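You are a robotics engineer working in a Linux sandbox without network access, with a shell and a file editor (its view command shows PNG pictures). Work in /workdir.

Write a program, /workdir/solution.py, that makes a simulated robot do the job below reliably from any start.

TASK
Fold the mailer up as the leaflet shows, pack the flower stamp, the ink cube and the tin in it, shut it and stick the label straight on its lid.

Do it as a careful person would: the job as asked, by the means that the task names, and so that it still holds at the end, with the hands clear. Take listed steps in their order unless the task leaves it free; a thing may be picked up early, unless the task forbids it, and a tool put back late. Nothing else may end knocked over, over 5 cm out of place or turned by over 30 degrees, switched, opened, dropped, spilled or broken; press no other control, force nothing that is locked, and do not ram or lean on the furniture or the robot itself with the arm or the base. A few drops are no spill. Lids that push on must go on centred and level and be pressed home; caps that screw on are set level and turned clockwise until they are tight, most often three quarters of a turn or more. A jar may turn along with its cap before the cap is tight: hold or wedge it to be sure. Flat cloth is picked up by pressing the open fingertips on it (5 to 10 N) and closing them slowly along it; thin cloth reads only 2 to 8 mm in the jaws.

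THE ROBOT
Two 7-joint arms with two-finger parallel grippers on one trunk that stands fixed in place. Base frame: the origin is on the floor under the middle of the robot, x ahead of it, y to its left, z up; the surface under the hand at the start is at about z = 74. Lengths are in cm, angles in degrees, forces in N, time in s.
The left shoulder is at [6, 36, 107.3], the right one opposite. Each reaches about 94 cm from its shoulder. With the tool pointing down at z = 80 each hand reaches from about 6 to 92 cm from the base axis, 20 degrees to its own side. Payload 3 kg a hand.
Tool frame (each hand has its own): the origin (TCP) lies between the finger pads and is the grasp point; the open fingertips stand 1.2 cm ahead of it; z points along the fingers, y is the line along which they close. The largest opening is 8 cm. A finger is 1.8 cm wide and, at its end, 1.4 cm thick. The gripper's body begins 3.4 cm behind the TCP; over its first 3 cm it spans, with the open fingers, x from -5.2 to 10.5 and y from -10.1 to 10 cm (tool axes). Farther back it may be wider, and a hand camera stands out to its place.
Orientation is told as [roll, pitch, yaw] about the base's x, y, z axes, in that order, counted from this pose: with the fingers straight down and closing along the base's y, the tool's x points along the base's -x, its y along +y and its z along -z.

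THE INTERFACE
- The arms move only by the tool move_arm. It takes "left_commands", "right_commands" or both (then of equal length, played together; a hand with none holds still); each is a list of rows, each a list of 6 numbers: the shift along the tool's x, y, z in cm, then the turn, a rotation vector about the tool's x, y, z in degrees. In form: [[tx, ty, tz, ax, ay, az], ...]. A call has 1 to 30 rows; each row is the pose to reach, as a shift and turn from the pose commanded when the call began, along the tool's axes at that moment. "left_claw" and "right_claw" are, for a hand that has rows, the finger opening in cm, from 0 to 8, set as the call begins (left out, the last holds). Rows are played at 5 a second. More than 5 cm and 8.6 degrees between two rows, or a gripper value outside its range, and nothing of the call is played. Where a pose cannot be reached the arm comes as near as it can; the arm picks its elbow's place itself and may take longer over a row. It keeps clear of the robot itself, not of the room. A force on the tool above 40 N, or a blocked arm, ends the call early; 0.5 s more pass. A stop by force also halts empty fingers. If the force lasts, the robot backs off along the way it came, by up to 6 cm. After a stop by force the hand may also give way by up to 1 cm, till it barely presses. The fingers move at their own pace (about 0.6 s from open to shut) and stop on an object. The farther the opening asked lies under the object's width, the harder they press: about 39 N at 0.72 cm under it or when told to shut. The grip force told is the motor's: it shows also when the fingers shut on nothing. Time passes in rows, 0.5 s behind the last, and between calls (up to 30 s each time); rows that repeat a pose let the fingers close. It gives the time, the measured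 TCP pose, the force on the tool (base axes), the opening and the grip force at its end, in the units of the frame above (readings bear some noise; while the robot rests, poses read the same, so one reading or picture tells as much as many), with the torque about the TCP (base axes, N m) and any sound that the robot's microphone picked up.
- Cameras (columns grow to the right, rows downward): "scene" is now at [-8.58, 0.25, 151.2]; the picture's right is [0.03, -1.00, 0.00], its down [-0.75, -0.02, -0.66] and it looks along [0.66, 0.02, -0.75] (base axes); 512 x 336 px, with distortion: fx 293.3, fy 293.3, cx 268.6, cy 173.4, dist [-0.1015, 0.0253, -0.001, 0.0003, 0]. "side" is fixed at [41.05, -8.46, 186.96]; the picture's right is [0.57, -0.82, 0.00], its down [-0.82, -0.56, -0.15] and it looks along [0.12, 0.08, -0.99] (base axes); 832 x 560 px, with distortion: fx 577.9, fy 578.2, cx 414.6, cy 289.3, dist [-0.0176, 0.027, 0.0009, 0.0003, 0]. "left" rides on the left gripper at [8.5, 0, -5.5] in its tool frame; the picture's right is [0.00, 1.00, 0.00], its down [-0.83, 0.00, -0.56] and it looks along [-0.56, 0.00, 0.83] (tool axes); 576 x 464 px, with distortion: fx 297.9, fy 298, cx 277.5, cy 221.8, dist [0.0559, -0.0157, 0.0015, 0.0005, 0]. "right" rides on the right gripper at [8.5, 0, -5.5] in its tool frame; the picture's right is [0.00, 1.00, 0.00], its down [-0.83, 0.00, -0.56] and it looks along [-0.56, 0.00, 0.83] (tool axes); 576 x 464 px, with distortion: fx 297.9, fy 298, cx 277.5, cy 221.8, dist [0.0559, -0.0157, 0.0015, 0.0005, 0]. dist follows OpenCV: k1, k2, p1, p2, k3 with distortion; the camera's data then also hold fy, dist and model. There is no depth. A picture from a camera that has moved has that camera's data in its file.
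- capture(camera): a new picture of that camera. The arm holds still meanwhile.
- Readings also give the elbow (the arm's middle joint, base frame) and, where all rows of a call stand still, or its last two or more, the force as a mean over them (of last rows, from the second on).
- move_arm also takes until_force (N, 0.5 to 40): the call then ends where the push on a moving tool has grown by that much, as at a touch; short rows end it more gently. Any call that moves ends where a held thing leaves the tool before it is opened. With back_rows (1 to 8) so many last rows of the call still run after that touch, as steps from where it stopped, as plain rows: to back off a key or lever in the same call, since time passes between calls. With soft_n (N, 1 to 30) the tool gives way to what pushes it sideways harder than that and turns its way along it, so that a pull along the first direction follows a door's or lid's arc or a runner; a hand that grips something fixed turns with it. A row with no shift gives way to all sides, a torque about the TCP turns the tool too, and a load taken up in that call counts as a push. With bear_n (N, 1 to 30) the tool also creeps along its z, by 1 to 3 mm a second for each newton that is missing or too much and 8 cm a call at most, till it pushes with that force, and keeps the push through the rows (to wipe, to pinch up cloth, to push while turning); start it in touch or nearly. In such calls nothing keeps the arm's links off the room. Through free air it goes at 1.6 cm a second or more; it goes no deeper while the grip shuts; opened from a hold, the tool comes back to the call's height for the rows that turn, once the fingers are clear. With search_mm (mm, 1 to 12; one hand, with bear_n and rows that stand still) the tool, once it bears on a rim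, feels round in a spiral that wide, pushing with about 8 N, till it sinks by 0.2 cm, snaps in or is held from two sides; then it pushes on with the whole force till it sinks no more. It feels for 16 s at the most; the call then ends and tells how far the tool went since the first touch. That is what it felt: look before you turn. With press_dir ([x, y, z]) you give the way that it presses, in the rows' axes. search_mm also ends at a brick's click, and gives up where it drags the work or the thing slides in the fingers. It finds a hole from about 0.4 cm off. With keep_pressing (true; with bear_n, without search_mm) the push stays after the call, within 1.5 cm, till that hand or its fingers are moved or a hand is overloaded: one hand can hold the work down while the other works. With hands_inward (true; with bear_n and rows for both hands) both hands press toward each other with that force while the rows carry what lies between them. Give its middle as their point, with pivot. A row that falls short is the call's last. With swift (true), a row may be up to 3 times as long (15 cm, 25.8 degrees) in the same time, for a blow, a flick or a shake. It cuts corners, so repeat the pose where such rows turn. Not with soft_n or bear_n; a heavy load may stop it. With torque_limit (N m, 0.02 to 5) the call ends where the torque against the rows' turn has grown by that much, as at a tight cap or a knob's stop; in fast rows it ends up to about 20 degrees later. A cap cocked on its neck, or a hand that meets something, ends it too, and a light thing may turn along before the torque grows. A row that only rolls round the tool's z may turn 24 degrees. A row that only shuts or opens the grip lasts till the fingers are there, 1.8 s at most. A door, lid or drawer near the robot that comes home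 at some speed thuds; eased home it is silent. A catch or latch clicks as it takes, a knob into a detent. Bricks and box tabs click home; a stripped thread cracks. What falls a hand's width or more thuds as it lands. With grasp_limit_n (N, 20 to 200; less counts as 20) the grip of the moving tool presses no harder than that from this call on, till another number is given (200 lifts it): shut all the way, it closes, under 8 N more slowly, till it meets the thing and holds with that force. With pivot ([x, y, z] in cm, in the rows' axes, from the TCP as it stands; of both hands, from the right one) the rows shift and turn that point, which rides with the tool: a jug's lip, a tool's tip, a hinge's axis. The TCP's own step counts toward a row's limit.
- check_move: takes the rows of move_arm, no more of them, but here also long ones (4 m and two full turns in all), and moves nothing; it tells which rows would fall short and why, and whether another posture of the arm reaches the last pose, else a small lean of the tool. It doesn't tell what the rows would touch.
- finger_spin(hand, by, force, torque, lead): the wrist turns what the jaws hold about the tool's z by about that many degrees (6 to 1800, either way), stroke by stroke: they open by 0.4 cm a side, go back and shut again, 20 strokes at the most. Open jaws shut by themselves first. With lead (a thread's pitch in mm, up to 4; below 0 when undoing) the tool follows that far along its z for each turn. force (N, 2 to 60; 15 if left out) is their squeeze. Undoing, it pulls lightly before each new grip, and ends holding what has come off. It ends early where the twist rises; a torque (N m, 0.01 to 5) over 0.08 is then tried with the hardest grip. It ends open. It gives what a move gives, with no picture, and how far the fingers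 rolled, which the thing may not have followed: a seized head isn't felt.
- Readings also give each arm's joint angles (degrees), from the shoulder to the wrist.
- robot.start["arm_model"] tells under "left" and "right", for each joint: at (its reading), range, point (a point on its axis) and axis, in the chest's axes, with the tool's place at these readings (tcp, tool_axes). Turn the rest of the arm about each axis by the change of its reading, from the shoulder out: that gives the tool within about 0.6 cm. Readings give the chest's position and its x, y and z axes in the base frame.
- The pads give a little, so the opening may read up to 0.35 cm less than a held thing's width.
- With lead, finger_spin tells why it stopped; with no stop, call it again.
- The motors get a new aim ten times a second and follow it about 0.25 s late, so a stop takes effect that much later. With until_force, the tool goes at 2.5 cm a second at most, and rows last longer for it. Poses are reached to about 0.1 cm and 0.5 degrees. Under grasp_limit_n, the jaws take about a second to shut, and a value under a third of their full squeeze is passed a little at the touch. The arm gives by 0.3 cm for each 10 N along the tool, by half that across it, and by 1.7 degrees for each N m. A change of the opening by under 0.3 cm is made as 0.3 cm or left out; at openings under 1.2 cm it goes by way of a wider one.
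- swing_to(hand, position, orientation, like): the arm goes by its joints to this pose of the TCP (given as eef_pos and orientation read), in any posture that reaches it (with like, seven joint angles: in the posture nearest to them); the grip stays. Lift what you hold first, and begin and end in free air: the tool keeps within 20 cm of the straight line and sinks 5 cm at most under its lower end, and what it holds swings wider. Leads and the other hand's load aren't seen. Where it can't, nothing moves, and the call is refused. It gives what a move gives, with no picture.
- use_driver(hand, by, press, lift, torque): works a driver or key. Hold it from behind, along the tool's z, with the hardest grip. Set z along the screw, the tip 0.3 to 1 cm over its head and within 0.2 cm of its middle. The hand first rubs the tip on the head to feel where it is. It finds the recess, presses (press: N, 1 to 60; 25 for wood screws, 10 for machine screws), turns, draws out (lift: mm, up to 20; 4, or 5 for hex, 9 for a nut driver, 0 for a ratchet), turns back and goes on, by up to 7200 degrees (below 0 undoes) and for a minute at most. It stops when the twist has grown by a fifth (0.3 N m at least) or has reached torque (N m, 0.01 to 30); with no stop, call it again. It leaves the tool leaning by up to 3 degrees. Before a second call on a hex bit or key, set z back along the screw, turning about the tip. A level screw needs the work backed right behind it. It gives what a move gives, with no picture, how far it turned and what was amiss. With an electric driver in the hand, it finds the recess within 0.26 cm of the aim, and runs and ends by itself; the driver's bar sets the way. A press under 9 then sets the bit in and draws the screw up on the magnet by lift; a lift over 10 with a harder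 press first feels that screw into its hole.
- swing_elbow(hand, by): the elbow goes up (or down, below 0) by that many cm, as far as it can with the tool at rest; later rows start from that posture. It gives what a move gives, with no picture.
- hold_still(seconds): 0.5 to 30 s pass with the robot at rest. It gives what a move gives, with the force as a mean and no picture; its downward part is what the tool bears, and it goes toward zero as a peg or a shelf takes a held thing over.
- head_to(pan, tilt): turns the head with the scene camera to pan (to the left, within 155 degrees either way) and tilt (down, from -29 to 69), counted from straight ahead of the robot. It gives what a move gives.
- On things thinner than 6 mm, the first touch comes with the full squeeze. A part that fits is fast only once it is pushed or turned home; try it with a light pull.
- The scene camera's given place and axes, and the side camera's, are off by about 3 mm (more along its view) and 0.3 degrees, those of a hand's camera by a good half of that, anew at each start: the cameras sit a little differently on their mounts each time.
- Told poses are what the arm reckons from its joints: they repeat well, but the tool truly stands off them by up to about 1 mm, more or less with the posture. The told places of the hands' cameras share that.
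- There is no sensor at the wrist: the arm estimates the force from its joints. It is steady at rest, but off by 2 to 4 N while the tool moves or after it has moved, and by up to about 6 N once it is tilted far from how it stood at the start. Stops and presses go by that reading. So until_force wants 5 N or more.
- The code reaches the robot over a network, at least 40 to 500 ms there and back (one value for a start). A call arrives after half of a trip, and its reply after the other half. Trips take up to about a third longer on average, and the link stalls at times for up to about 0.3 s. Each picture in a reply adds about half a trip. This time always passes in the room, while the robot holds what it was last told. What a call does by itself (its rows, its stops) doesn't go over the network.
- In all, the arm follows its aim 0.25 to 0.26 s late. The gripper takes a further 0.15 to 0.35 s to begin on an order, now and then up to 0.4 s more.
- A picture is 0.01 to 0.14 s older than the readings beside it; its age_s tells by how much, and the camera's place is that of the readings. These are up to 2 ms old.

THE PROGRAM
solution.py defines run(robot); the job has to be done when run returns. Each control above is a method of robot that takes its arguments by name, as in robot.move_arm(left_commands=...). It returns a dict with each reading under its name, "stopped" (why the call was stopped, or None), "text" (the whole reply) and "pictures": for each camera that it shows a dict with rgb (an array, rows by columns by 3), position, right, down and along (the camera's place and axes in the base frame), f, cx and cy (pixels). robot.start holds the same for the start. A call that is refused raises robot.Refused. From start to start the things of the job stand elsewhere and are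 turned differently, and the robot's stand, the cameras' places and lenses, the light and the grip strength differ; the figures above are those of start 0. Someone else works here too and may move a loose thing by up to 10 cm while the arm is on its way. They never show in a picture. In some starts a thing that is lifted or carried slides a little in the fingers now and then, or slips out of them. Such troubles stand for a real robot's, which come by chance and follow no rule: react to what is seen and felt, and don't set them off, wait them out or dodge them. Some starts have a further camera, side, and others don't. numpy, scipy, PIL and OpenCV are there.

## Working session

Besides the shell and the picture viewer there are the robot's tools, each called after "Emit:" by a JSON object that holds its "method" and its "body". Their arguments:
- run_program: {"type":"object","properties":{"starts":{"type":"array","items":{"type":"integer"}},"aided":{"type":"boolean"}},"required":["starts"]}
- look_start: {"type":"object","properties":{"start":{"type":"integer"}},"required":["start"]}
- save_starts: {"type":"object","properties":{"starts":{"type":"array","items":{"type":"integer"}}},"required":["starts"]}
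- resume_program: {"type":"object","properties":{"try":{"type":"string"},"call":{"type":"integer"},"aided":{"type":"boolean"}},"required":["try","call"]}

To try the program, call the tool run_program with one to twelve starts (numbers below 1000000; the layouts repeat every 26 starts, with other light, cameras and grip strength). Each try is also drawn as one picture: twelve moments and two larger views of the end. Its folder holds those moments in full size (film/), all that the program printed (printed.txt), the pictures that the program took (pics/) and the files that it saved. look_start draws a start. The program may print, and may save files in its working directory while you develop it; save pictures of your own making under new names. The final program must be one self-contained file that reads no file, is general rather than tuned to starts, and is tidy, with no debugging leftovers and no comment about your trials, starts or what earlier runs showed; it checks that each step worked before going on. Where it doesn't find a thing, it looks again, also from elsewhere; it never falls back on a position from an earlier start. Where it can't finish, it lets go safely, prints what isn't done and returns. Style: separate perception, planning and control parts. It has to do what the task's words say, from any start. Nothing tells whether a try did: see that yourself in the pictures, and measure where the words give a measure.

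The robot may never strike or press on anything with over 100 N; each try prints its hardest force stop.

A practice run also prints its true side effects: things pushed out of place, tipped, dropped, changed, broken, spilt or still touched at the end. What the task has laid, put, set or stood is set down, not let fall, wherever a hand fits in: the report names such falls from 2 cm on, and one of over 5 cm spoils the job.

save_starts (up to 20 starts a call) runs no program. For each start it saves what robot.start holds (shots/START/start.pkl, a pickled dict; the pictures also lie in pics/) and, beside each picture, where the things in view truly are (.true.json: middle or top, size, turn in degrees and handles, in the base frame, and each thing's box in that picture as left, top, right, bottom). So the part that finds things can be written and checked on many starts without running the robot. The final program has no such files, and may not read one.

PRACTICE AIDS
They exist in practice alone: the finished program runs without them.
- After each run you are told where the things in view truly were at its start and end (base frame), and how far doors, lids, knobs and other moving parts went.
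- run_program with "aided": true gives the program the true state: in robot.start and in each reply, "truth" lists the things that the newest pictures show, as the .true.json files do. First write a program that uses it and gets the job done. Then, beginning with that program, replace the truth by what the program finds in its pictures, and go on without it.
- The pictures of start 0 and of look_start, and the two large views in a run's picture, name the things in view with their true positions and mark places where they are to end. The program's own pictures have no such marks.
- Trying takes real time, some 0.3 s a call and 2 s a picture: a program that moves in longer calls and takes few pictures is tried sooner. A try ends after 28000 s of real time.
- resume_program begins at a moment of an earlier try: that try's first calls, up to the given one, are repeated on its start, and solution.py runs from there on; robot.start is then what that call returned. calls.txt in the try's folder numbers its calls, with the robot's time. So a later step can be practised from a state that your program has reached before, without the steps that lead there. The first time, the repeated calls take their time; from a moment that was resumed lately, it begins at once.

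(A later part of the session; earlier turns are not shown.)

View /workdir/tmp/m0.png

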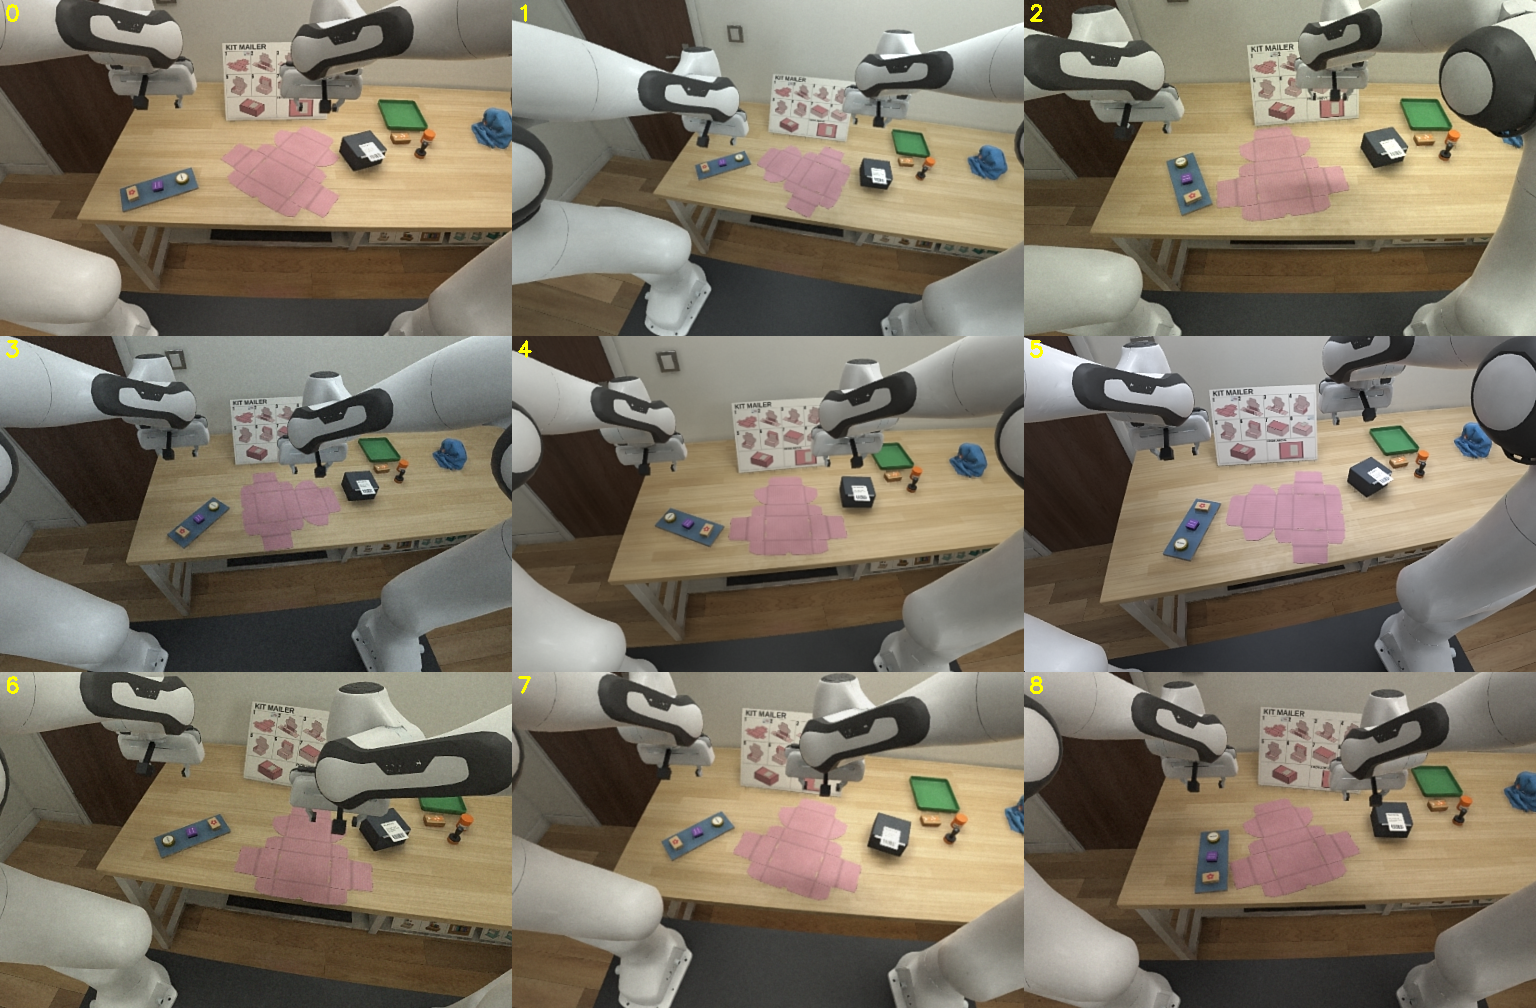

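View /workdir/tmp/m1.png

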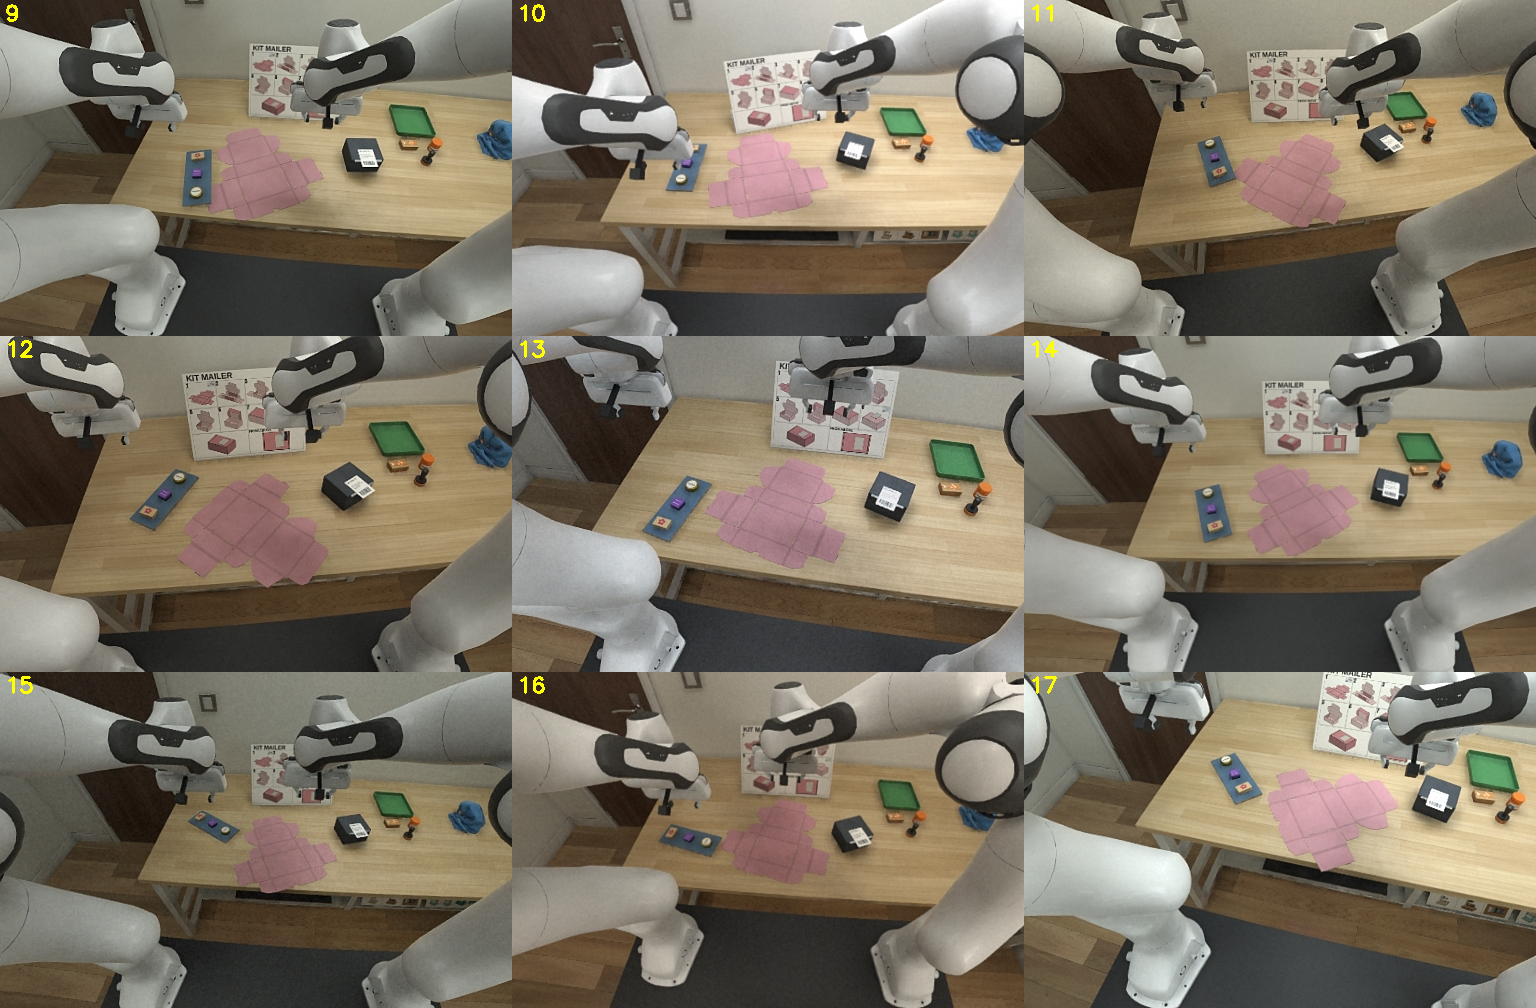

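View /workdir/tmp/leaf.png

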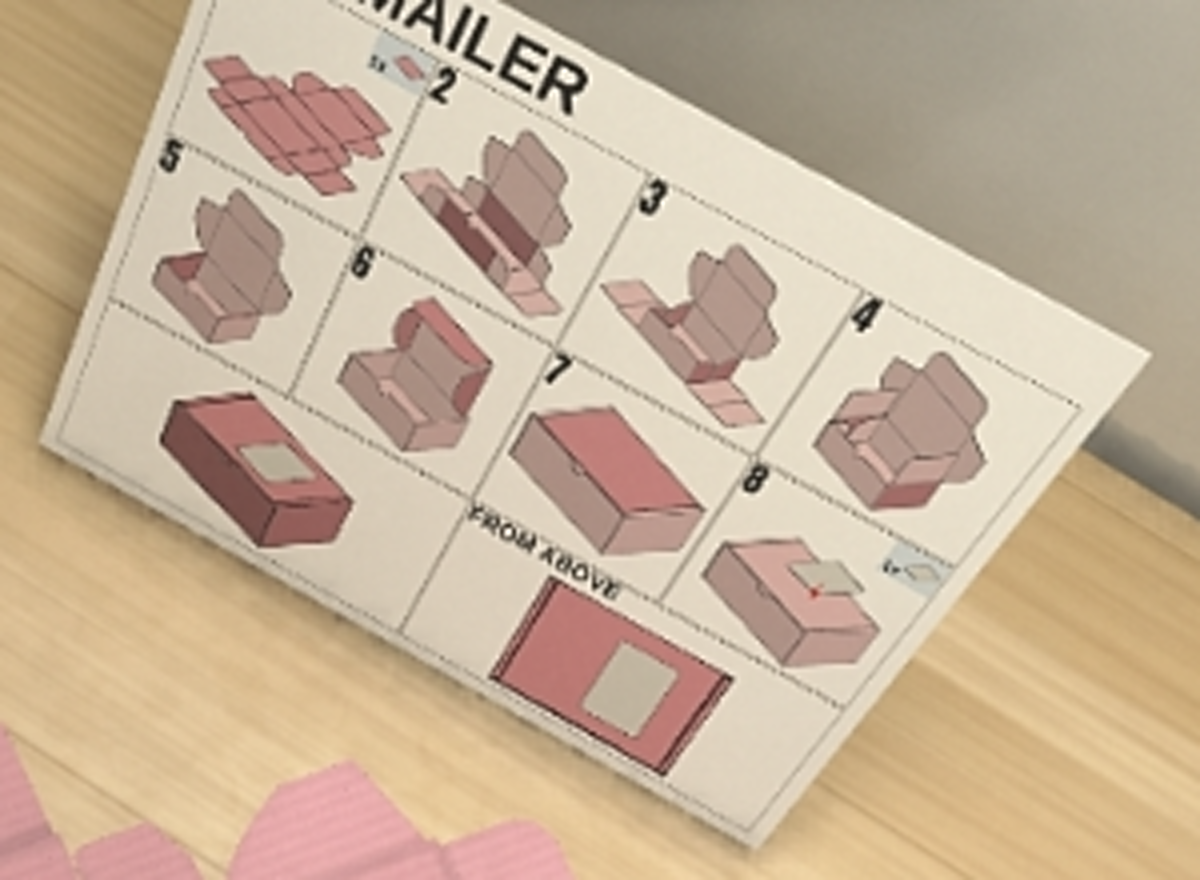

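```bash
cd /workdir; cat > tmp/geo.py <<'E'
import pickle, json, glob, numpy as np, collections
acc=collections.defaultdict(list)
other=collections.defaultdict(list)
for s in range(26):
    T={}
    for f in glob.glob(f'shots/{s}/pics/*.true.json'):
        for t in json.load(open(f))['things']: T[t['name']]=t
    m=T['mailer']; c=np.array(m['centre']); a=np.radians(m['yaw'])
    R=np.array([[np.cos(a),-np.sin(a),0],[np.sin(a),np.cos(a),0],[0,0,1]])
    for n,t in T.items():
        if 'moves' in t:
            h=t.get('handles',[[np.nan]*3])
            acc[n].append(np.r_[(np.array(t['centre'])-c)@R,(np.array(t['pivot'])-c)@R,np.array(t['axis'])@R,(np.array(h[0])-c)@R,t['now'],t['shut_open'],len(h)])
        else: other[n].append(t)
np.set_printoptions(precision=2,suppress=True,linewidth=200)
for n,v in sorted(acc.items()):
    v=np.array(v); print(n,len(v),'\n  c',v.mean(0)[:3],'piv',v.mean(0)[3:6],'ax',v.mean(0)[6:9],'h',v.mean(0)[9:12],v.mean(0)[12:], 'nowrange', v[:,12].min(), v[:,12].max())
for n,v in other.items(): print(n,len(v),v[0])
E
python3 tmp/geo.py
```

```text
mailer back wall 18 
  c [-0.01  8.95  0.  ] piv [-0.01  5.85  0.  ] ax [1. 0. 0.] h [nan nan nan] [-0.01 90.    0.    1.  ] nowrange -0.1 -0.0
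mailer front wall 7 
  c [-0.03 -8.9   0.  ] piv [-0.02 -5.83  0.  ] ax [-1.  0.  0.] h [nan nan nan] [ 0. 90.  0.  1.] nowrange 0.0 0.0
mailer left back ear 5 
  c [-10.97   8.8    0.  ] piv [-8.36  8.99  0.  ] ax [-0.  1.  0.] h [-12.97   8.38   0.  ] [ 0. 90.  0.  1.] nowrange 0.0 0.0
mailer left front ear 8 
  c [-10.96  -8.78   0.  ] piv [-8.35 -8.97  0.  ] ax [-0.  1.  0.] h [-13.01  -8.39   0.  ] [ 0. 90.  0.  1.] nowrange -0.0 -0.0
mailer left inner wall 11 
  c [-18.32  -0.02   0.  ] piv [-15.27  -0.01   0.  ] ax [-0.  1.  0.] h [-20.61  -0.03   0.  ] [ 0. 90.  0.  1.] nowrange 0.0 0.0
mailer left lid wing 12 
  c [-10.09  17.94   0.  ] piv [-7.74 17.71  0.  ] ax [-0.  1.  0.] h [-12.34  19.14   0.  ] [ 0. 90.  0.  1.] nowrange 0.0 0.0
mailer left outer wall 6 
  c [-11.71  -0.01   0.  ] piv [-8.6   0.01  0.  ] ax [-0.  1.  0.] h [nan nan nan] [-0.02 90.    0.    1.  ] nowrange -0.1 -0.0
mailer left wall top 6 
  c [-15.04  -0.01   0.  ] piv [-14.81  -0.04   0.  ] ax [-0.  1.  0.] h [nan nan nan] [ 0. 90.  0.  1.] nowrange 0.0 0.0
mailer lid 16 
  c [ 0.01 17.78  0.  ] piv [ 0.02 12.05  0.  ] ax [ 1. -0.  0.] h [nan nan nan] [ 0.01 90.    0.    1.  ] nowrange -0.0 0.1
mailer right back ear 21 
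  c [10.94  8.79  0.  ] piv [8.34 9.   0.  ] ax [ 0. -1.  0.] h [12.99  8.4   0.  ] [ 0. 90.  0.  1.] nowrange 0.0 0.0
mailer right front ear 16 
  c [10.92 -8.81  0.  ] piv [ 8.32 -9.    0.  ] ax [-0. -1.  0.] h [12.98 -8.42  0.  ] [ 0. 90.  0.  1.] nowrange -0.0 -0.0
mailer right inner wall 20 
  c [18.3  0.   0. ] piv [15.26  0.    0.  ] ax [ 0. -1.  0.] h [20.6  -0.01  0.  ] [ 0. 90.  0.  1.] nowrange 0.0 0.0
mailer right lid wing 19 
  c [10.07 17.95  0.  ] piv [ 7.74 17.7   0.  ] ax [ 0. -1.  0.] h [12.35 19.16  0.  ] [ 0. 90.  0.  1.] nowrange 0.0 0.0
mailer right outer wall 23 
  c [11.69 -0.01  0.  ] piv [ 8.57 -0.    0.  ] ax [ 0. -1.  0.] h [nan nan nan] [ 0. 90.  0.  1.] nowrange -0.0 -0.0
mailer right wall top 22 
  c [15.02 -0.02  0.  ] piv [14.78 -0.01  0.  ] ax [ 0. -1.  0.] h [nan nan nan] [ 0. 90.  0.  1.] nowrange 0.0 0.0
mailer tuck flap 8 
  c [ 0.06 26.3   0.  ] piv [ 0.05 23.51  0.  ] ax [ 1. -0.  0.] h [ 0.07 28.31  0.  ] [ 0. 90.  0.  1.] nowrange -0.0 -0.0
mailer 26 {'name': 'mailer', 'centre': [57.5, -1.6, 74.1], 'size': [17.1, 11.7, 0.2], 'yaw': -125.0, 'tilt': 0, 'foot_top_z': [74.0, 74.2], 'box': [-29, 54, 124, 203]}
flower stamp 26 {'name': 'flower stamp', 'centre': [47.2, 45.4, 75.8], 'size': [5.0, 3.2, 1.8], 'yaw': 29.0, 'tilt': 0, 'foot_top_z': [74.9, 76.7], 'box': [410, 14, 457, 80]}
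mailer inside 26 {'name': 'mailer inside', 'top': [57.8, -1.8, 74.2], 'size': [13.2, 9.1], 'yaw': -125.0}
ink cube 26 {'name': 'ink cube', 'centre': [50.6, 37.9, 75.8], 'size': [3.4, 3.4, 1.8], 'yaw': 19.0, 'tilt': 0, 'foot_top_z': [74.9, 76.7], 'box': [338, 64, 375, 106]}
tin 26 {'name': 'tin', 'centre': [54.1, 30.3, 75.7], 'size': [4.4, 4.4, 1.7], 'yaw': 25.0, 'tilt': 0, 'foot_top_z': [74.9, 76.6], 'box': [271, 97, 307, 137]}
label 26 {'name': 'label', 'centre': [63.3, -33.8, 81.5], 'size': [5.6, 8.0, 0.0], 'yaw': -69.0, 'tilt': 0, 'foot_top_z': [81.4, 81.6]}
project board 23 {'name': 'project board', 'centre': [50.6, 37.9, 74.4], 'size': [10.0, 25.0, 0.9], 'yaw': 25.0, 'tilt': 0, 'foot_top_z': [74.0, 74.9], 'box': [239, -22, 476, 163]}
label feeder 18 {'name': 'label feeder', 'centre': [64.0, -28.0, 77.7], 'size': [12.0, 11.8, 7.5], 'yaw': -90.0, 'tilt': 0, 'foot_top_z': [74.0, 81.5]}
leaflet 1 {'name': 'leaflet', 'centre': [88.6, -4.4, 87.3], 'size': [42.0, 19.3, 26.5], 'yaw': -79.0, 'tilt': 0, 'foot_top_z': [74.0, 100.5], 'box': [-31, 267, 214, 470]}
```

Emit:
{"method": "look_start", "body": {"start": 4}}

```text
t: 0.0
left_eef_pos: [62.17, 30.89, 99.45]
left_orientation: [0.0, 0.1, 0.0]
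left_wrist_force: [0.0, 0.0, 0.0]
left_torque: [0.0, 0.0, 0.0]
left_gripper_width: 8.01
left_finger_force: 0.1
left_joint angles: [5.4, 7.7, -0.2, 120.6, 0.0, 51.7, 5.2]
left_elbow: [18.31, 34.89, 137.5]
right_eef_pos: [54.02, -25.89, 103.31]
right_orientation: [-0.1, -0.1, 0.1]
right_wrist_force: [0.0, 0.0, 0.0]
right_torque: [0.0, 0.0, 0.0]
right_gripper_width: 8.01
right_finger_force: 0.1
right_joint angles: [6.0, -7.2, 5.7, 132.8, 0.7, 54.3, 11.2]
right_elbow: [10.1, -34.71, 139.7]
chest position: [0.01, 0.0, 107.3]
chest axes: [[1.0, 0.0004, 0.0], [-0.0004, 1.0, 0.0], [0.0, 0.0, 1.0]]
head pan, tilt: [-5.8, 46.8]
pictures: runs/003_start4/pics/000_scene.png, runs/003_start4/pics/000_right.png, runs/003_start4/pics/000_left.png, runs/003_start4/pics/000_side.png
```

```bash
cd /workdir; mkdir -p dev; cat > dev/lib0.py <<'E'
import numpy as np, cv2, pickle, json, time
from scipy.spatial.transform import Rotation as Rot
np.set_printoptions(precision=2, suppress=True, linewidth=200)
R0 = np.diag([-1.0, 1.0, -1.0])
def rpy_to_R(o): return Rot.from_euler('xyz', o, degrees=True).as_matrix() @ R0
def R_to_rpy(R): return Rot.from_matrix(R @ R0).as_euler('xyz', degrees=True)
def rotv(axis, deg):
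    a = np.array(axis, float); return Rot.from_rotvec(a / np.linalg.norm(a) * np.radians(deg)).as_matrix()
def Rz(d): return rotv([0,0,1], d)
def unit(v): v = np.array(v, float); return v / np.linalg.norm(v)
def frame(z, y):
    z = unit(z); y = np.array(y, float); y = unit(y - z * (y @ z)); return np.column_stack([np.cross(y, z), y, z])
def framex(z, x):
    z = unit(z); x = np.array(x, float); x = unit(x - z * (x @ z)); return np.column_stack([x, np.cross(z, x), z])
def interp(a, b, step=4.0, turn=8.0):
    (p0, A), (p1, B) = a, b
    rv = Rot.from_matrix(A.T @ B).as_rotvec()
    n = max(1, int(np.ceil(max(np.linalg.norm(p1 - p0) / step, np.degrees(np.linalg.norm(rv)) / turn) - 1e-9)))
    return [(p0 + (p1 - p0) * k / n, A @ Rot.from_rotvec(rv * k / n).as_matrix()) for k in range(1, n + 1)]
class Bot:
    def __init__(s, robot):
        s.r = robot; s.last = robot.start; s.cmd = {}; s.n = 0
        for h in ('left', 'right'): s.sync(h)
    def pose(s, h): return np.array(s.last[h + '_eef_pos'], float), rpy_to_R(s.last[h + '_orientation'])
    def sync(s, h): s.cmd[h] = s.pose(h)
    def force(s, h): return np.array(s.last[h + '_wrist_force'])
    def note(s, tag=''):
        l = s.last
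        print(f"[{tag}] t={l['t']}", *[f"{h[0].upper()} p={np.array(l[h+'_eef_pos'])} o={np.array(l[h+'_orientation'])} F={np.array(l[h+'_wrist_force'])} w={l[h+'_gripper_width']} g={l[h+'_finger_force']} |" for h in ('left','right')], l['stopped'] or '')
    def play(s, paths, claws={}, **kw):
        n = max(len(p) for p in paths.values())
        paths = {h: p + [p[-1]] * (n - len(p)) for h, p in paths.items()}
        for i in range(0, n, 30):
            a = dict(kw)
            for h, p in paths.items():
                p0, A = s.cmd[h]
                a[h + '_commands'] = [[float(v) for v in np.r_[A.T @ (q - p0), np.degrees(Rot.from_matrix(A.T @ B).as_rotvec())]] for q, B in p[i:i + 30]]
                if h in claws: a[h + '_claw'] = float(claws[h])
            s.last = s.r.move_arm(**a)
            for h, p in paths.items():
                if s.last['stopped'] or 'bear_n' in kw or 'soft_n' in kw: s.sync(h)
                else: s.cmd[h] = p[i:i + 30][-1]
            if s.last['stopped']: print('STOP', s.last['stopped']); break
        return s.last
    def line(s, h, ways, step=4.0, turn=8.0):
        out = []; cur = s.cmd[h]
        for w in ways:
            w = (np.array(w[0], float), cur[1] if w[1] is None else w[1]); out += interp(cur, w, step, turn); cur = w
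        return out
    def go(s, h, p, R=None, claw=None, step=4.0, turn=8.0, **kw):
        return s.via(h, [(p, R)], claw, step, turn, **kw)
    def via(s, h, ways, claw=None, step=4.0, turn=8.0, **kw):
        return s.play({h: s.line(h, ways, step, turn)}, {} if claw is None else {h: claw}, **kw)
    def by(s, h, d, **kw): return s.go(h, s.cmd[h][0] + np.array(d, float), **kw)
    def claw(s, h, w, **kw): return s.play({h: [s.cmd[h]]}, {h: w}, **kw)
    def swing(s, h, p, R, like=None):
        a = dict(hand=h, position=[float(v) for v in p], orientation=[float(v) for v in R_to_rpy(R)])
        if like is not None: a['like'] = [float(v) for v in like]
        s.last = s.r.swing_to(**a); s.sync(h); return s.last
    def shot(s, cam, name=None):
        r = s.r.capture(camera=cam); s.cap = r
        pic = r['pictures'][cam]
        if name:
            pickle.dump(dict(pic=pic, truth=r.get('truth'), read={k: v for k, v in r.items() if k not in ('pictures', 'truth')}), open(name + '.pkl', 'wb'))
        return pic
def things(r):
    t = r.get('truth') or []
    if isinstance(t, dict): t = t['things']
    return {x['name']: x for x in t}
E
cat > dev/e1.py <<'E'
def look_at(b, h, target, along, up_x, dist, name):
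    # place hand camera at dist from target looking along 'along'
    z = unit(along); down = unit(np.array(up_x, float) - z * (np.array(up_x) @ z)); right = np.cross(down, z)
    C = np.column_stack([right, down, z]); Ct = np.column_stack([[0,1,0], [-0.827,0,-0.5623], [-0.5623,0,0.827]])
    R = Rot.from_matrix(C @ Ct.T).as_matrix(); p = np.array(target) - z * dist - R @ np.array([8.5, 0, -5.5])
    b.go(h, p, R); b.note(name); b.shot(h, name)
def run(robot):
    b = Bot(robot)
    print(type(robot.start.get('truth')), list(things(robot.start)))
    T = things(robot.start)
    r = b.go('left', [45, 45, 110], R0)
    print(r.keys(), list(r['pictures'])); print(r['text']); print(r.get('truth'))
    m = np.array(T['mailer']['centre'])
    look_at(b, 'right', m + [7, 0, 0], [0.0, 0, -1], [1, 0, 0], 38, 'mailer_all')
    look_at(b, 'right', m + [0, -10, 0], [0.0, 0, -1], [1, 0, 0], 20, 'mailer_r')
    look_at(b, 'right', m + [20, -3, 0], [0.0, 0, -1], [1, 0, 0], 22, 'mailer_lid')
    look_at(b, 'right', m + [-6, 3, 0], [0.0, 0, -1], [1, 0, 0], 20, 'mailer_front')
    look_at(b, 'right', [92, -12, 88], [1, 0, -0.6], [1, 0, 1], 24, 'leaf')
    b.go('right', [55, -35, 105], R0)
    l = np.array(T['label']['centre'])
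    look_at(b, 'right', l, [0.5, 0, -1], [1, 0, 0], 20, 'label1')
    look_at(b, 'right', l, [1, 0, -0.6], [1, 0, 1], 20, 'label2')
    b.go('right', [50, -25, 105], R0)
    b.go('left', [50, 10, 100], R0)
    look_at(b, 'right', [50, 10, 102], [0, 1, -0.3], [0, 0, 1], 28, 'hand1')
    b.go('left', [50, 10, 100], Rz(-90) @ R0)
    b.shot('right', 'hand2')
    b.shot('side', 'side'); b.shot('scene', 'scene')
E
cat dev/lib0.py dev/e1.py > solution.py
```

```text
(no output)
```

Emit:
{"method": "run_program", "body": {"starts": [4], "aided": true}}

```text
start 4: the program ran to its end; ended at 42 s after 24 calls; force stops 0; side effects: none; picture: runs/004_start4/film.png
truly, at the start (base frame, cm): mailer middle [54.6, -9.7, 74.1], turned -95.0 degrees; flower stamp middle [54.9, 19.7, 75.8], turned 156.0 degrees; mailer inside top [55.0, -9.8, 74.2], turned -95.0 degrees; ink cube middle [58.8, 27.0, 75.8], turned 146.0 degrees; tin middle [62.7, 34.3, 75.7], turned 152.0 degrees; label middle [62.4, -38.6, 81.5], turned -98.0 degrees; project board middle [58.8, 27.0, 74.4], turned 152.0 degrees; mailer right wall top middle [53.3, -24.7, 74.1], turned to 0.0 degrees (shut 90.0, open 0.0); mailer right inner wall middle [53.0, -28.0, 74.1], turned to 0.0 degrees (shut 90.0, open 0.0); mailer right outer wall middle [53.6, -21.4, 74.1], turned to -0.0 degrees (shut 90.0, open 0.0); mailer right back ear middle [62.4, -21.4, 74.1], turned to 0.0 degrees (shut 90.0, open 0.0); mailer right front ear middle [44.9, -19.9, 74.1], turned to -0.0 degrees (shut 90.0, open 0.0); label feeder middle [66.6, -39.2, 77.7], turned -98.0 degrees; mailer back wall middle [63.5, -10.5, 74.1], turned to -0.0 degrees (shut 90.0, open 0.0); mailer right lid wing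 middle [71.6, -21.3, 74.1], turned to 0.0 degrees (shut 90.0, open 0.0); mailer left inner wall middle [56.1, 8.5, 74.1], turned to 0.0 degrees (shut 90.0, open 0.0)
truly, at the end (base frame, cm): mailer middle [54.6, -9.7, 74.1], turned -95.0 degrees; flower stamp middle [54.9, 19.7, 75.8], turned 156.0 degrees; mailer inside top [55.0, -9.8, 74.2], turned -95.0 degrees; ink cube middle [58.8, 27.0, 75.8], turned 146.0 degrees; tin middle [62.7, 34.3, 75.7], turned 152.0 degrees; label middle [62.4, -38.6, 81.5], turned -98.0 degrees; mailer left inner wall middle [56.1, 8.5, 74.1], turned to 0.0 degrees (shut 90.0, open 0.0); mailer left wall top middle [55.9, 5.2, 74.1], turned to 0.0 degrees (shut 90.0, open 0.0); mailer left front ear middle [46.7, 1.9, 74.1], turned to -0.0 degrees (shut 90.0, open 0.0); mailer left outer wall middle [55.6, 1.9, 74.1], turned to -0.0 degrees (shut 90.0, open 0.0); mailer left back ear middle [64.3, 0.4, 74.1], turned to 0.0 degrees (shut 90.0, open 0.0); project board middle [58.8, 27.0, 74.4], turned 152.0 degrees; mailer front wall middle [45.7, -9.0, 74.1], turned to 0.0 degrees (shut 90.0, open 0.0); mailer back wall middle [63.5, -10.5, 74.1], turned to -0.0 degrees (shut 90.0, open 0.0); mailer left lid wing middle [73.3, -1.2, 74.1], turned to 0.0 degrees (shut 90.0, open 0.0); mailer right front ear middle [44.9, -19.9, 74.1], turned to -0.0 degrees (shut 90.0, open 0.0)
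truly, parts that move: mailer right wall top turns from 90 (shut) to 0 (open) degrees: 0 at the start, 0 to 0 on the way, 0 at the end; mailer right inner wall turns from 90 (shut) to 0 (open) degrees: 0 at the start, 0 to 0 on the way, 0 at the end; mailer right outer wall turns from 90 (shut) to 0 (open) degrees: -0 at the start, -0 to -0 on the way, -0 at the end; mailer right back ear turns from 90 (shut) to 0 (open) degrees: 0 at the start, 0 to 0 on the way, 0 at the end; mailer right front ear turns from 90 (shut) to 0 (open) degrees: -0 at the start, -0 to -0 on the way, -0 at the end; mailer back wall turns from 90 (shut) to 0 (open) degrees: -0 at the start, -0 to -0 on the way, -0 at the end; mailer right lid wing turns from 90 (shut) to 0 (open) degrees: 0 at the start, 0 to 0 on the way, 0 at the end; mailer left inner wall turns from 90 (shut) to 0 (open) degrees: 0 at the start, 0 to 0 on the way, 0 at the end
8.8, 74.1], 'now': 0.0, 'shut_open': [90.0, 0.0]}, {'name': 'mailer right front ear', 'centre': [44.9, -19.9, 74.1], 'handles': [[45.1, -22.0, 74.1]], 'moves': 'turns', 'axis': [-1.0, 0.09, 0.0], 'pivot': [44.9, -17.3, 74.1], 'now': -0.0, 'shut_open': [90.0, 0.0]}, {'name': 'label feeder', 'centre': [66.6, -39.2, 77.7], 'size': [12.0, 11.8, 7.5], 'yaw': -98.0, 'tilt': 0, 'foot_top_z': [74.0, 81.5]}, {'name': 'mailer back wall', 'centre': [63.5, -10.5, 74.1], 'moves': 'turns', 'axis': [-0.09, -1.0, 0.0], 'pivot': [60.4, -10.3, 74.1], 'now': -0.0, 'shut_open': [90.0, 0.0]}, {'name': 'mailer right lid wing', 'centre': [71.6, -21.3, 74.1], 'handles': [[72.6, -23.7, 74.1]], 'moves': 'turns', 'axis': [-1.0, 0.09, 0.0], 'pivot': [71.5, -19.0, 74.1], 'now': 0.0, 'shut_open': [90.0, 0.0]}, {'name': 'mailer front wall', 'centre': [45.7, -9.0, 74.1], 'moves':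 'turns', 'axis': [0.09, 1.0, 0.0], 'pivot': [48.7, -9.2, 74.1], 'now': 0.0, 'shut_open': [90.0, 0.0]}, {'name': 'mailer lid', 'centre': [72.3, -11.3, 74.1], 'moves': 'turns', 'axis': [-0.09, -1.0, 0.0], 'pivot': [66.6, -10.8, 74.1], 'now': -0.0, 'shut_open': [90.0, 0.0]}]
[mailer_all] t=4.2 L p=[ 45.02  44.97 110.  ] o=[0.1 0.  0. ] F=[0.6 0.8 0.5] w=8.01 g=0.1 | R p=[ 65.53  -9.63 102.79] o=[-0.1 34.1 -0.1] F=[ 0.1 -0.7  1.5] w=8.01 g=0.1 | 
[mailer_r] t=6.8 L p=[ 45.02  44.97 109.97] o=[0.  0.1 0. ] F=[-0.3  0.4  1.1] w=8.01 g=0.1 | R p=[ 58.5  -19.75  84.84] o=[ 0.  34.3  0. ] F=[ 1.  -0.1  0.5] w=8.01 g=0.0 | 
[mailer_lid] t=9.5 L p=[ 45.    44.99 109.99] o=[0. 0. 0.] F=[1.1 0.2 0.2] w=8.01 g=0.1 | R p=[ 70.93 -15.32  86.09] o=[-0.1 34.2 -0.1] F=[0.2 0.7 0.3] w=8.01 g=0.0 | 
[mailer_front] t=12.9 L p=[ 45.04  44.97 109.97] o=[0.  0.1 0. ] F=[ 0.8  1.1 -0.7] w=8.01 g=0.1 | R p=[44.84 -9.4  83.99] o=[-0.1 34.1 -0.1] F=[0.4 1.4 0.6] w=8.01 g=0.0 | 
[leaf] t=16.3 L p=[ 45.04  44.96 109.97] o=[0.1 0.1 0. ] F=[0.1 0.7 0.6] w=8.01 g=0.1 | R p=[ 73.8  -14.7   98.24] o=[ -0.1 -24.9  -0.1] F=[0.  1.6 1.3] w=8.01 g=0.0 | 
[label1] t=21.2 L p=[ 44.99  44.98 109.99] o=[0.1 0.  0. ] F=[-0.4 -0.9  0.7] w=8.01 g=0.1 | R p=[ 53.54 -41.34  92.13] o=[0.2 8.  0.2] F=[0.2 0.  1.3] w=8.01 g=0.1 | 
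[label2] t=25.9 L p=[ 45.03  44.99 109.96] o=[0.  0.1 0. ] F=[-2.1 -1.1  0.8] w=8.01 g=0.0 | R p=[ 47.69 -41.23  89.61] o=[  0. -25.   0.] F=[0.7 1.5 3.2] w=8.01 g=0.1 | 
[hand1] t=35.8 L p=[ 49.97  10.1  100.09] o=[0. 0. 0.] F=[1.9 0.1 1.2] w=8.01 g=0.0 | R p=[ 42.34  -9.34 110.47] o=[ -0.1 -39.2  90.1] F=[0.2 1.6 2.7] w=8.01 g=0.1 |
```

```bash
cd /workdir; ls -R runs/004_start4 | head -80; head -c 3000 runs/004_start4/printed.txt; cat runs/004_start4/calls.txt
```

```text
runs/004_start4:
calls.txt
film
film.png
hand1.pkl
hand2.pkl
label1.pkl
label2.pkl
leaf.pkl
mailer_all.pkl
mailer_front.pkl
mailer_lid.pkl
mailer_r.pkl
pics
printed.txt
scene.pkl
side.pkl
solution.py

runs/004_start4/film:
00_0s.png
01_7s.png
02_7s.png
03_13s.png
04_20s.png
05_26s.png
06_26s.png
07_32s.png
08_40s.png
09_42s.png
10_42s.png
11_42s.png

runs/004_start4/pics:
000_left.json
000_left.png
000_right.json
000_right.png
000_scene.json
000_scene.png
000_side.json
000_side.png
003_right.json
003_right.png
006_right.json
006_right.png
008_right.json
008_right.png
011_right.json
011_right.png
013_right.json
013_right.png
017_right.json
017_right.png
020_right.json
020_right.png
025_right.json
025_right.png
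028_right.json
028_right.png
029_side.json
029_side.png
030_scene.json
030_scene.png
<class 'list'> ['mailer', 'flower stamp', 'mailer inside', 'ink cube', 'tin', 'label', 'project board', 'mailer right wall top', 'mailer right inner wall', 'mailer right outer wall', 'mailer right back ear', 'mailer right front ear', 'label feeder', 'mailer back wall', 'mailer right lid wing', 'mailer left inner wall']
dict_keys(['stopped', 'text', 't', 'left_eef_pos', 'left_orientation', 'left_wrist_force', 'left_torque', 'left_gripper_width', 'left_finger_force', 'left_joint angles', 'left_elbow', 'right_eef_pos', 'right_orientation', 'right_wrist_force', 'right_torque', 'right_gripper_width', 'right_finger_force', 'right_joint angles', 'right_elbow', "left joints allow a turn about the tool's z of", 'chest position', 'chest axes', 'head pan, tilt', 'truth', 'pictures']) []
t: 2.1
left_eef_pos: [45.01, 44.98, 109.97]
left_orientation: [-0.1, -0.1, -0.1]
left_wrist_force: [2.0, 0.7, 0.9]
left_torque: [-0.02, 0.2, 0.04]
left_gripper_width: 8.01
left_finger_force: 0.0
left_joint angles: [-3.1, -27.7, -8.9, 141.9, -4.4, 65.5, -9.3]
left_elbow: [-1.49, 36.89, 139.1]
right_eef_pos: [54.05, -25.9, 103.28]
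right_orientation: [-0.1, 0.0, 0.1]
right_wrist_force: [-0.3, 2.5, -0.1]
right_torque: [-0.17, -0.03, 0.08]
right_gripper_width: 8.01
right_finger_force: 0.0
right_joint angles: [6.0, -7.2, 5.7, 132.8, 0.8, 54.3, 11.2]
right_elbow: [10.1, -34.71, 139.7]
left joints allow a turn about the tool's z of: [250.0, -190.0]
chest position: [0.04, -0.01, 107.3]
chest axes: [[1.0, 0.0001, -0.0003], [-0.0001, 1.0, 0.0], [0.0003, 0.0, 1.0]]
head pan, tilt: [-5.8, 46.8]
[{'name': 'mailer', 'centre': [54.6, -9.7, 74.1], 'size': [17.1, 11.7, 0.2], 'yaw': -95.0, 'tilt': 0, 'foot_top_z': [74.0, 74.2]}, {'name': 'flower stamp', 'centre': [54.9, 19.7, 75.8], 'size': [5.0, 3.2, 1.8], 'yaw': 156.0, 'tilt': 0, 'foot_top_z': [74.9, 76.7]}, {'name': 'mailer inside', 'top': [55.0, -9.8, 74.2], 'size': [13.2, 9.1], 'yaw': -95.0}, {'name': 'ink cube', 'centre': [58.8, 27.0, 75.8], 'size': [3.4, 3.4, 1.8], 'yaw': 146.0, 'tilt': 0, 'foot_top_z': [74.9, 76.7]}, {'name': 'tin', 'centre': [62.7, 34.3, 75.7], 'size': [4.4, 4.4, 1.7], 'yaw': 152.0, 'tilt': 0, 'foot_top_z': [74.9, 76.6]}, {'name': 'label', 'centre': [62.4, -38.6, 81.5], 'size': [5.6, 8.0, 0.0], 'yaw': -98.0, 'tilt': 0, 'foot_top_z': [81.4, 81.6]}, {'name': 'mailer right wall top', 'centre': [53.3, -24.7, 74.1], 'moves': 'turns', 'axis': [-1.0, 0.09, 0.0], 'pivot': [53.3, -24.5, 74.1], 'now': 0.0, 'shut_open': [90.0, 0.0]}, {'name': 'mailer right inner wall', 'centre': [53.0, -28.0, 74.1], 'handles': [[52.8, -30.3, 74.1]], 'moves': 'turns', 'axis': [-1.0, 0.09, 0.0], 'pivot': [53.3, -25.0, 74.1], 'now': 0.0, 'shut_open': [90.0, 0.0]}, {'name': 'mailer right outer wall', 'centre': [53.6, -21.4, 74.1], 'moves': 'turns', 'axis': [-1.0, 0.09, 0.0], 'pivot': [53.8, -18.3, 74.1], 'now': -0.0, 'shut_open': [90.0, 0.0]}, {'name': 'mailer right back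 ear', 'centre': [62.4, -21.4, 74.1], 'handles': [[61.8, -23.4, 74.1]], 'moves':1 2.1 s move_arm
2 4.2 s move_arm
3 4.5 s capture
4 6.8 s move_arm
5 7.2 s capture
6 9.5 s move_arm
7 9.9 s capture
8 12.9 s move_arm
9 13.3 s capture
10 16.3 s move_arm
11 16.7 s capture
12 19.5 s move_arm
13 21.2 s move_arm
14 21.6 s capture
15 25.9 s move_arm
16 26.2 s capture
17 28.7 s move_arm
18 32.3 s move_arm
19 35.8 s move_arm
20 36.1 s capture
21 40.3 s move_arm
22 40.7 s capture
23 41.3 s capture
24 41.9 s capture
```

View /workdir/runs/004_start4/film.png

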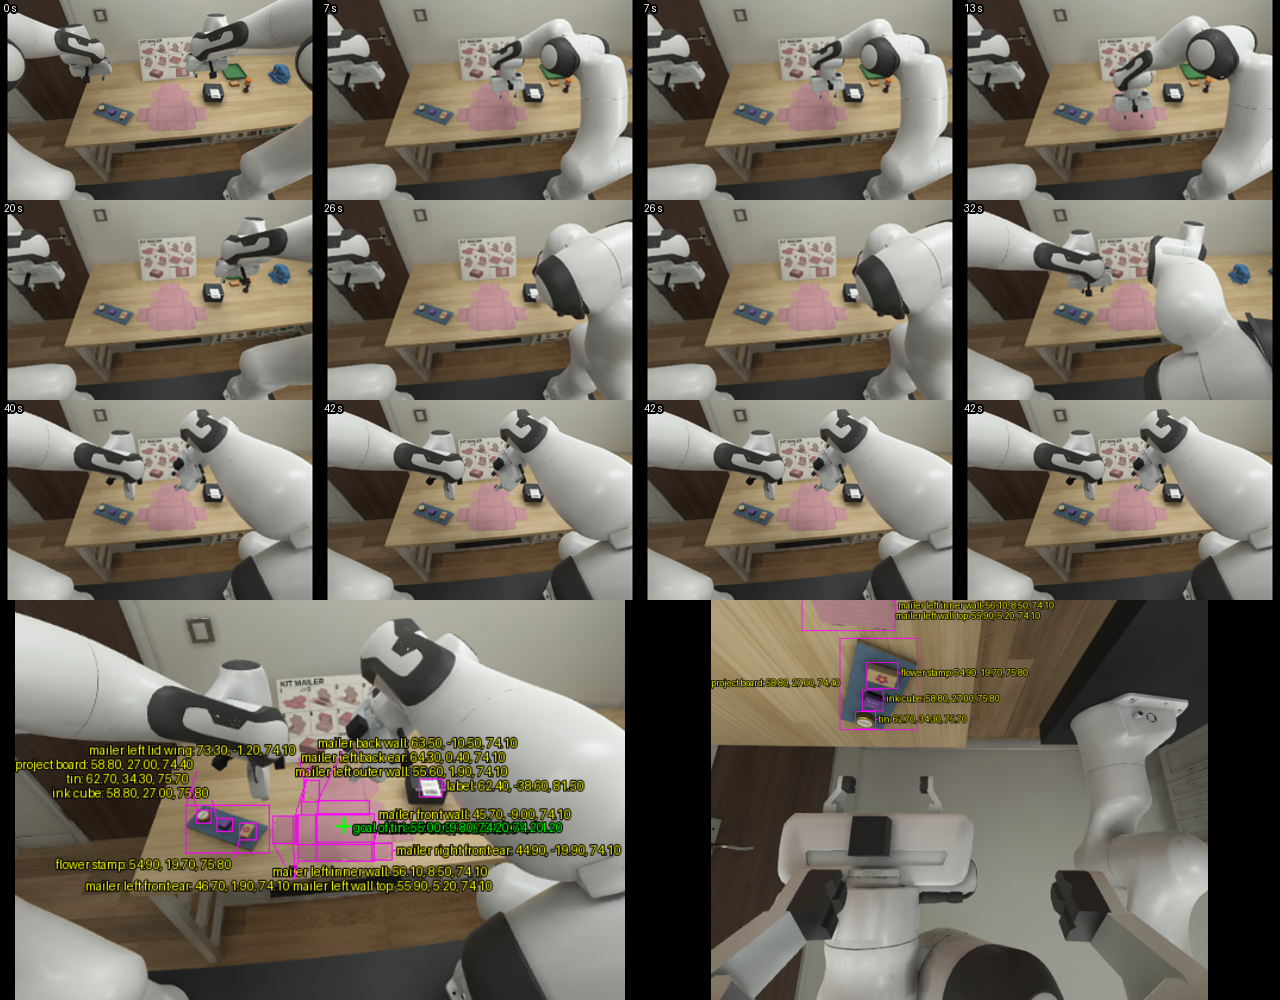

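```bash
cd /workdir; cat > tmp/mk.py <<'E'
import sys, cv2, numpy as np, pickle
# usage: mk.py out cols scale file...
out,cols,sc=sys.argv[1],int(sys.argv[2]),float(sys.argv[3])
ims=[]
for f in sys.argv[4:]:
    if f.endswith('.pkl'): im=pickle.load(open(f,'rb'))['pic']['rgb'][...,::-1].copy()
    else: im=cv2.imread(f)
    im=cv2.resize(im,None,fx=sc,fy=sc,interpolation=cv2.INTER_CUBIC if sc>1 else cv2.INTER_AREA)
    cv2.putText(im,f.split('/')[-1][:-4],(5,18),0,0.55,(0,255,255),2); ims.append(im)
H=max(i.shape[0] for i in ims); W=max(i.shape[1] for i in ims)
ims=[cv2.copyMakeBorder(i,0,H-i.shape[0],0,W-i.shape[1],cv2.BORDER_CONSTANT) for i in ims]
while len(ims)%cols: ims.append(np.zeros_like(ims[0]))
cv2.imwrite(out,np.vstack([np.hstack(ims[i:i+cols]) for i in range(0,len(ims),cols)]))
E
r=runs/004_start4; python3 tmp/mk.py tmp/a.png 2 1.4 $r/mailer_all.pkl $r/mailer_r.pkl $r/mailer_lid.pkl $r/mailer_front.pkl;  python3 tmp/mk.py tmp/b.png 2 1.4 $r/leaf.pkl $r/label1.pkl $r/label2.pkl $r/hand1.pkl
```

```text
(no output)
```

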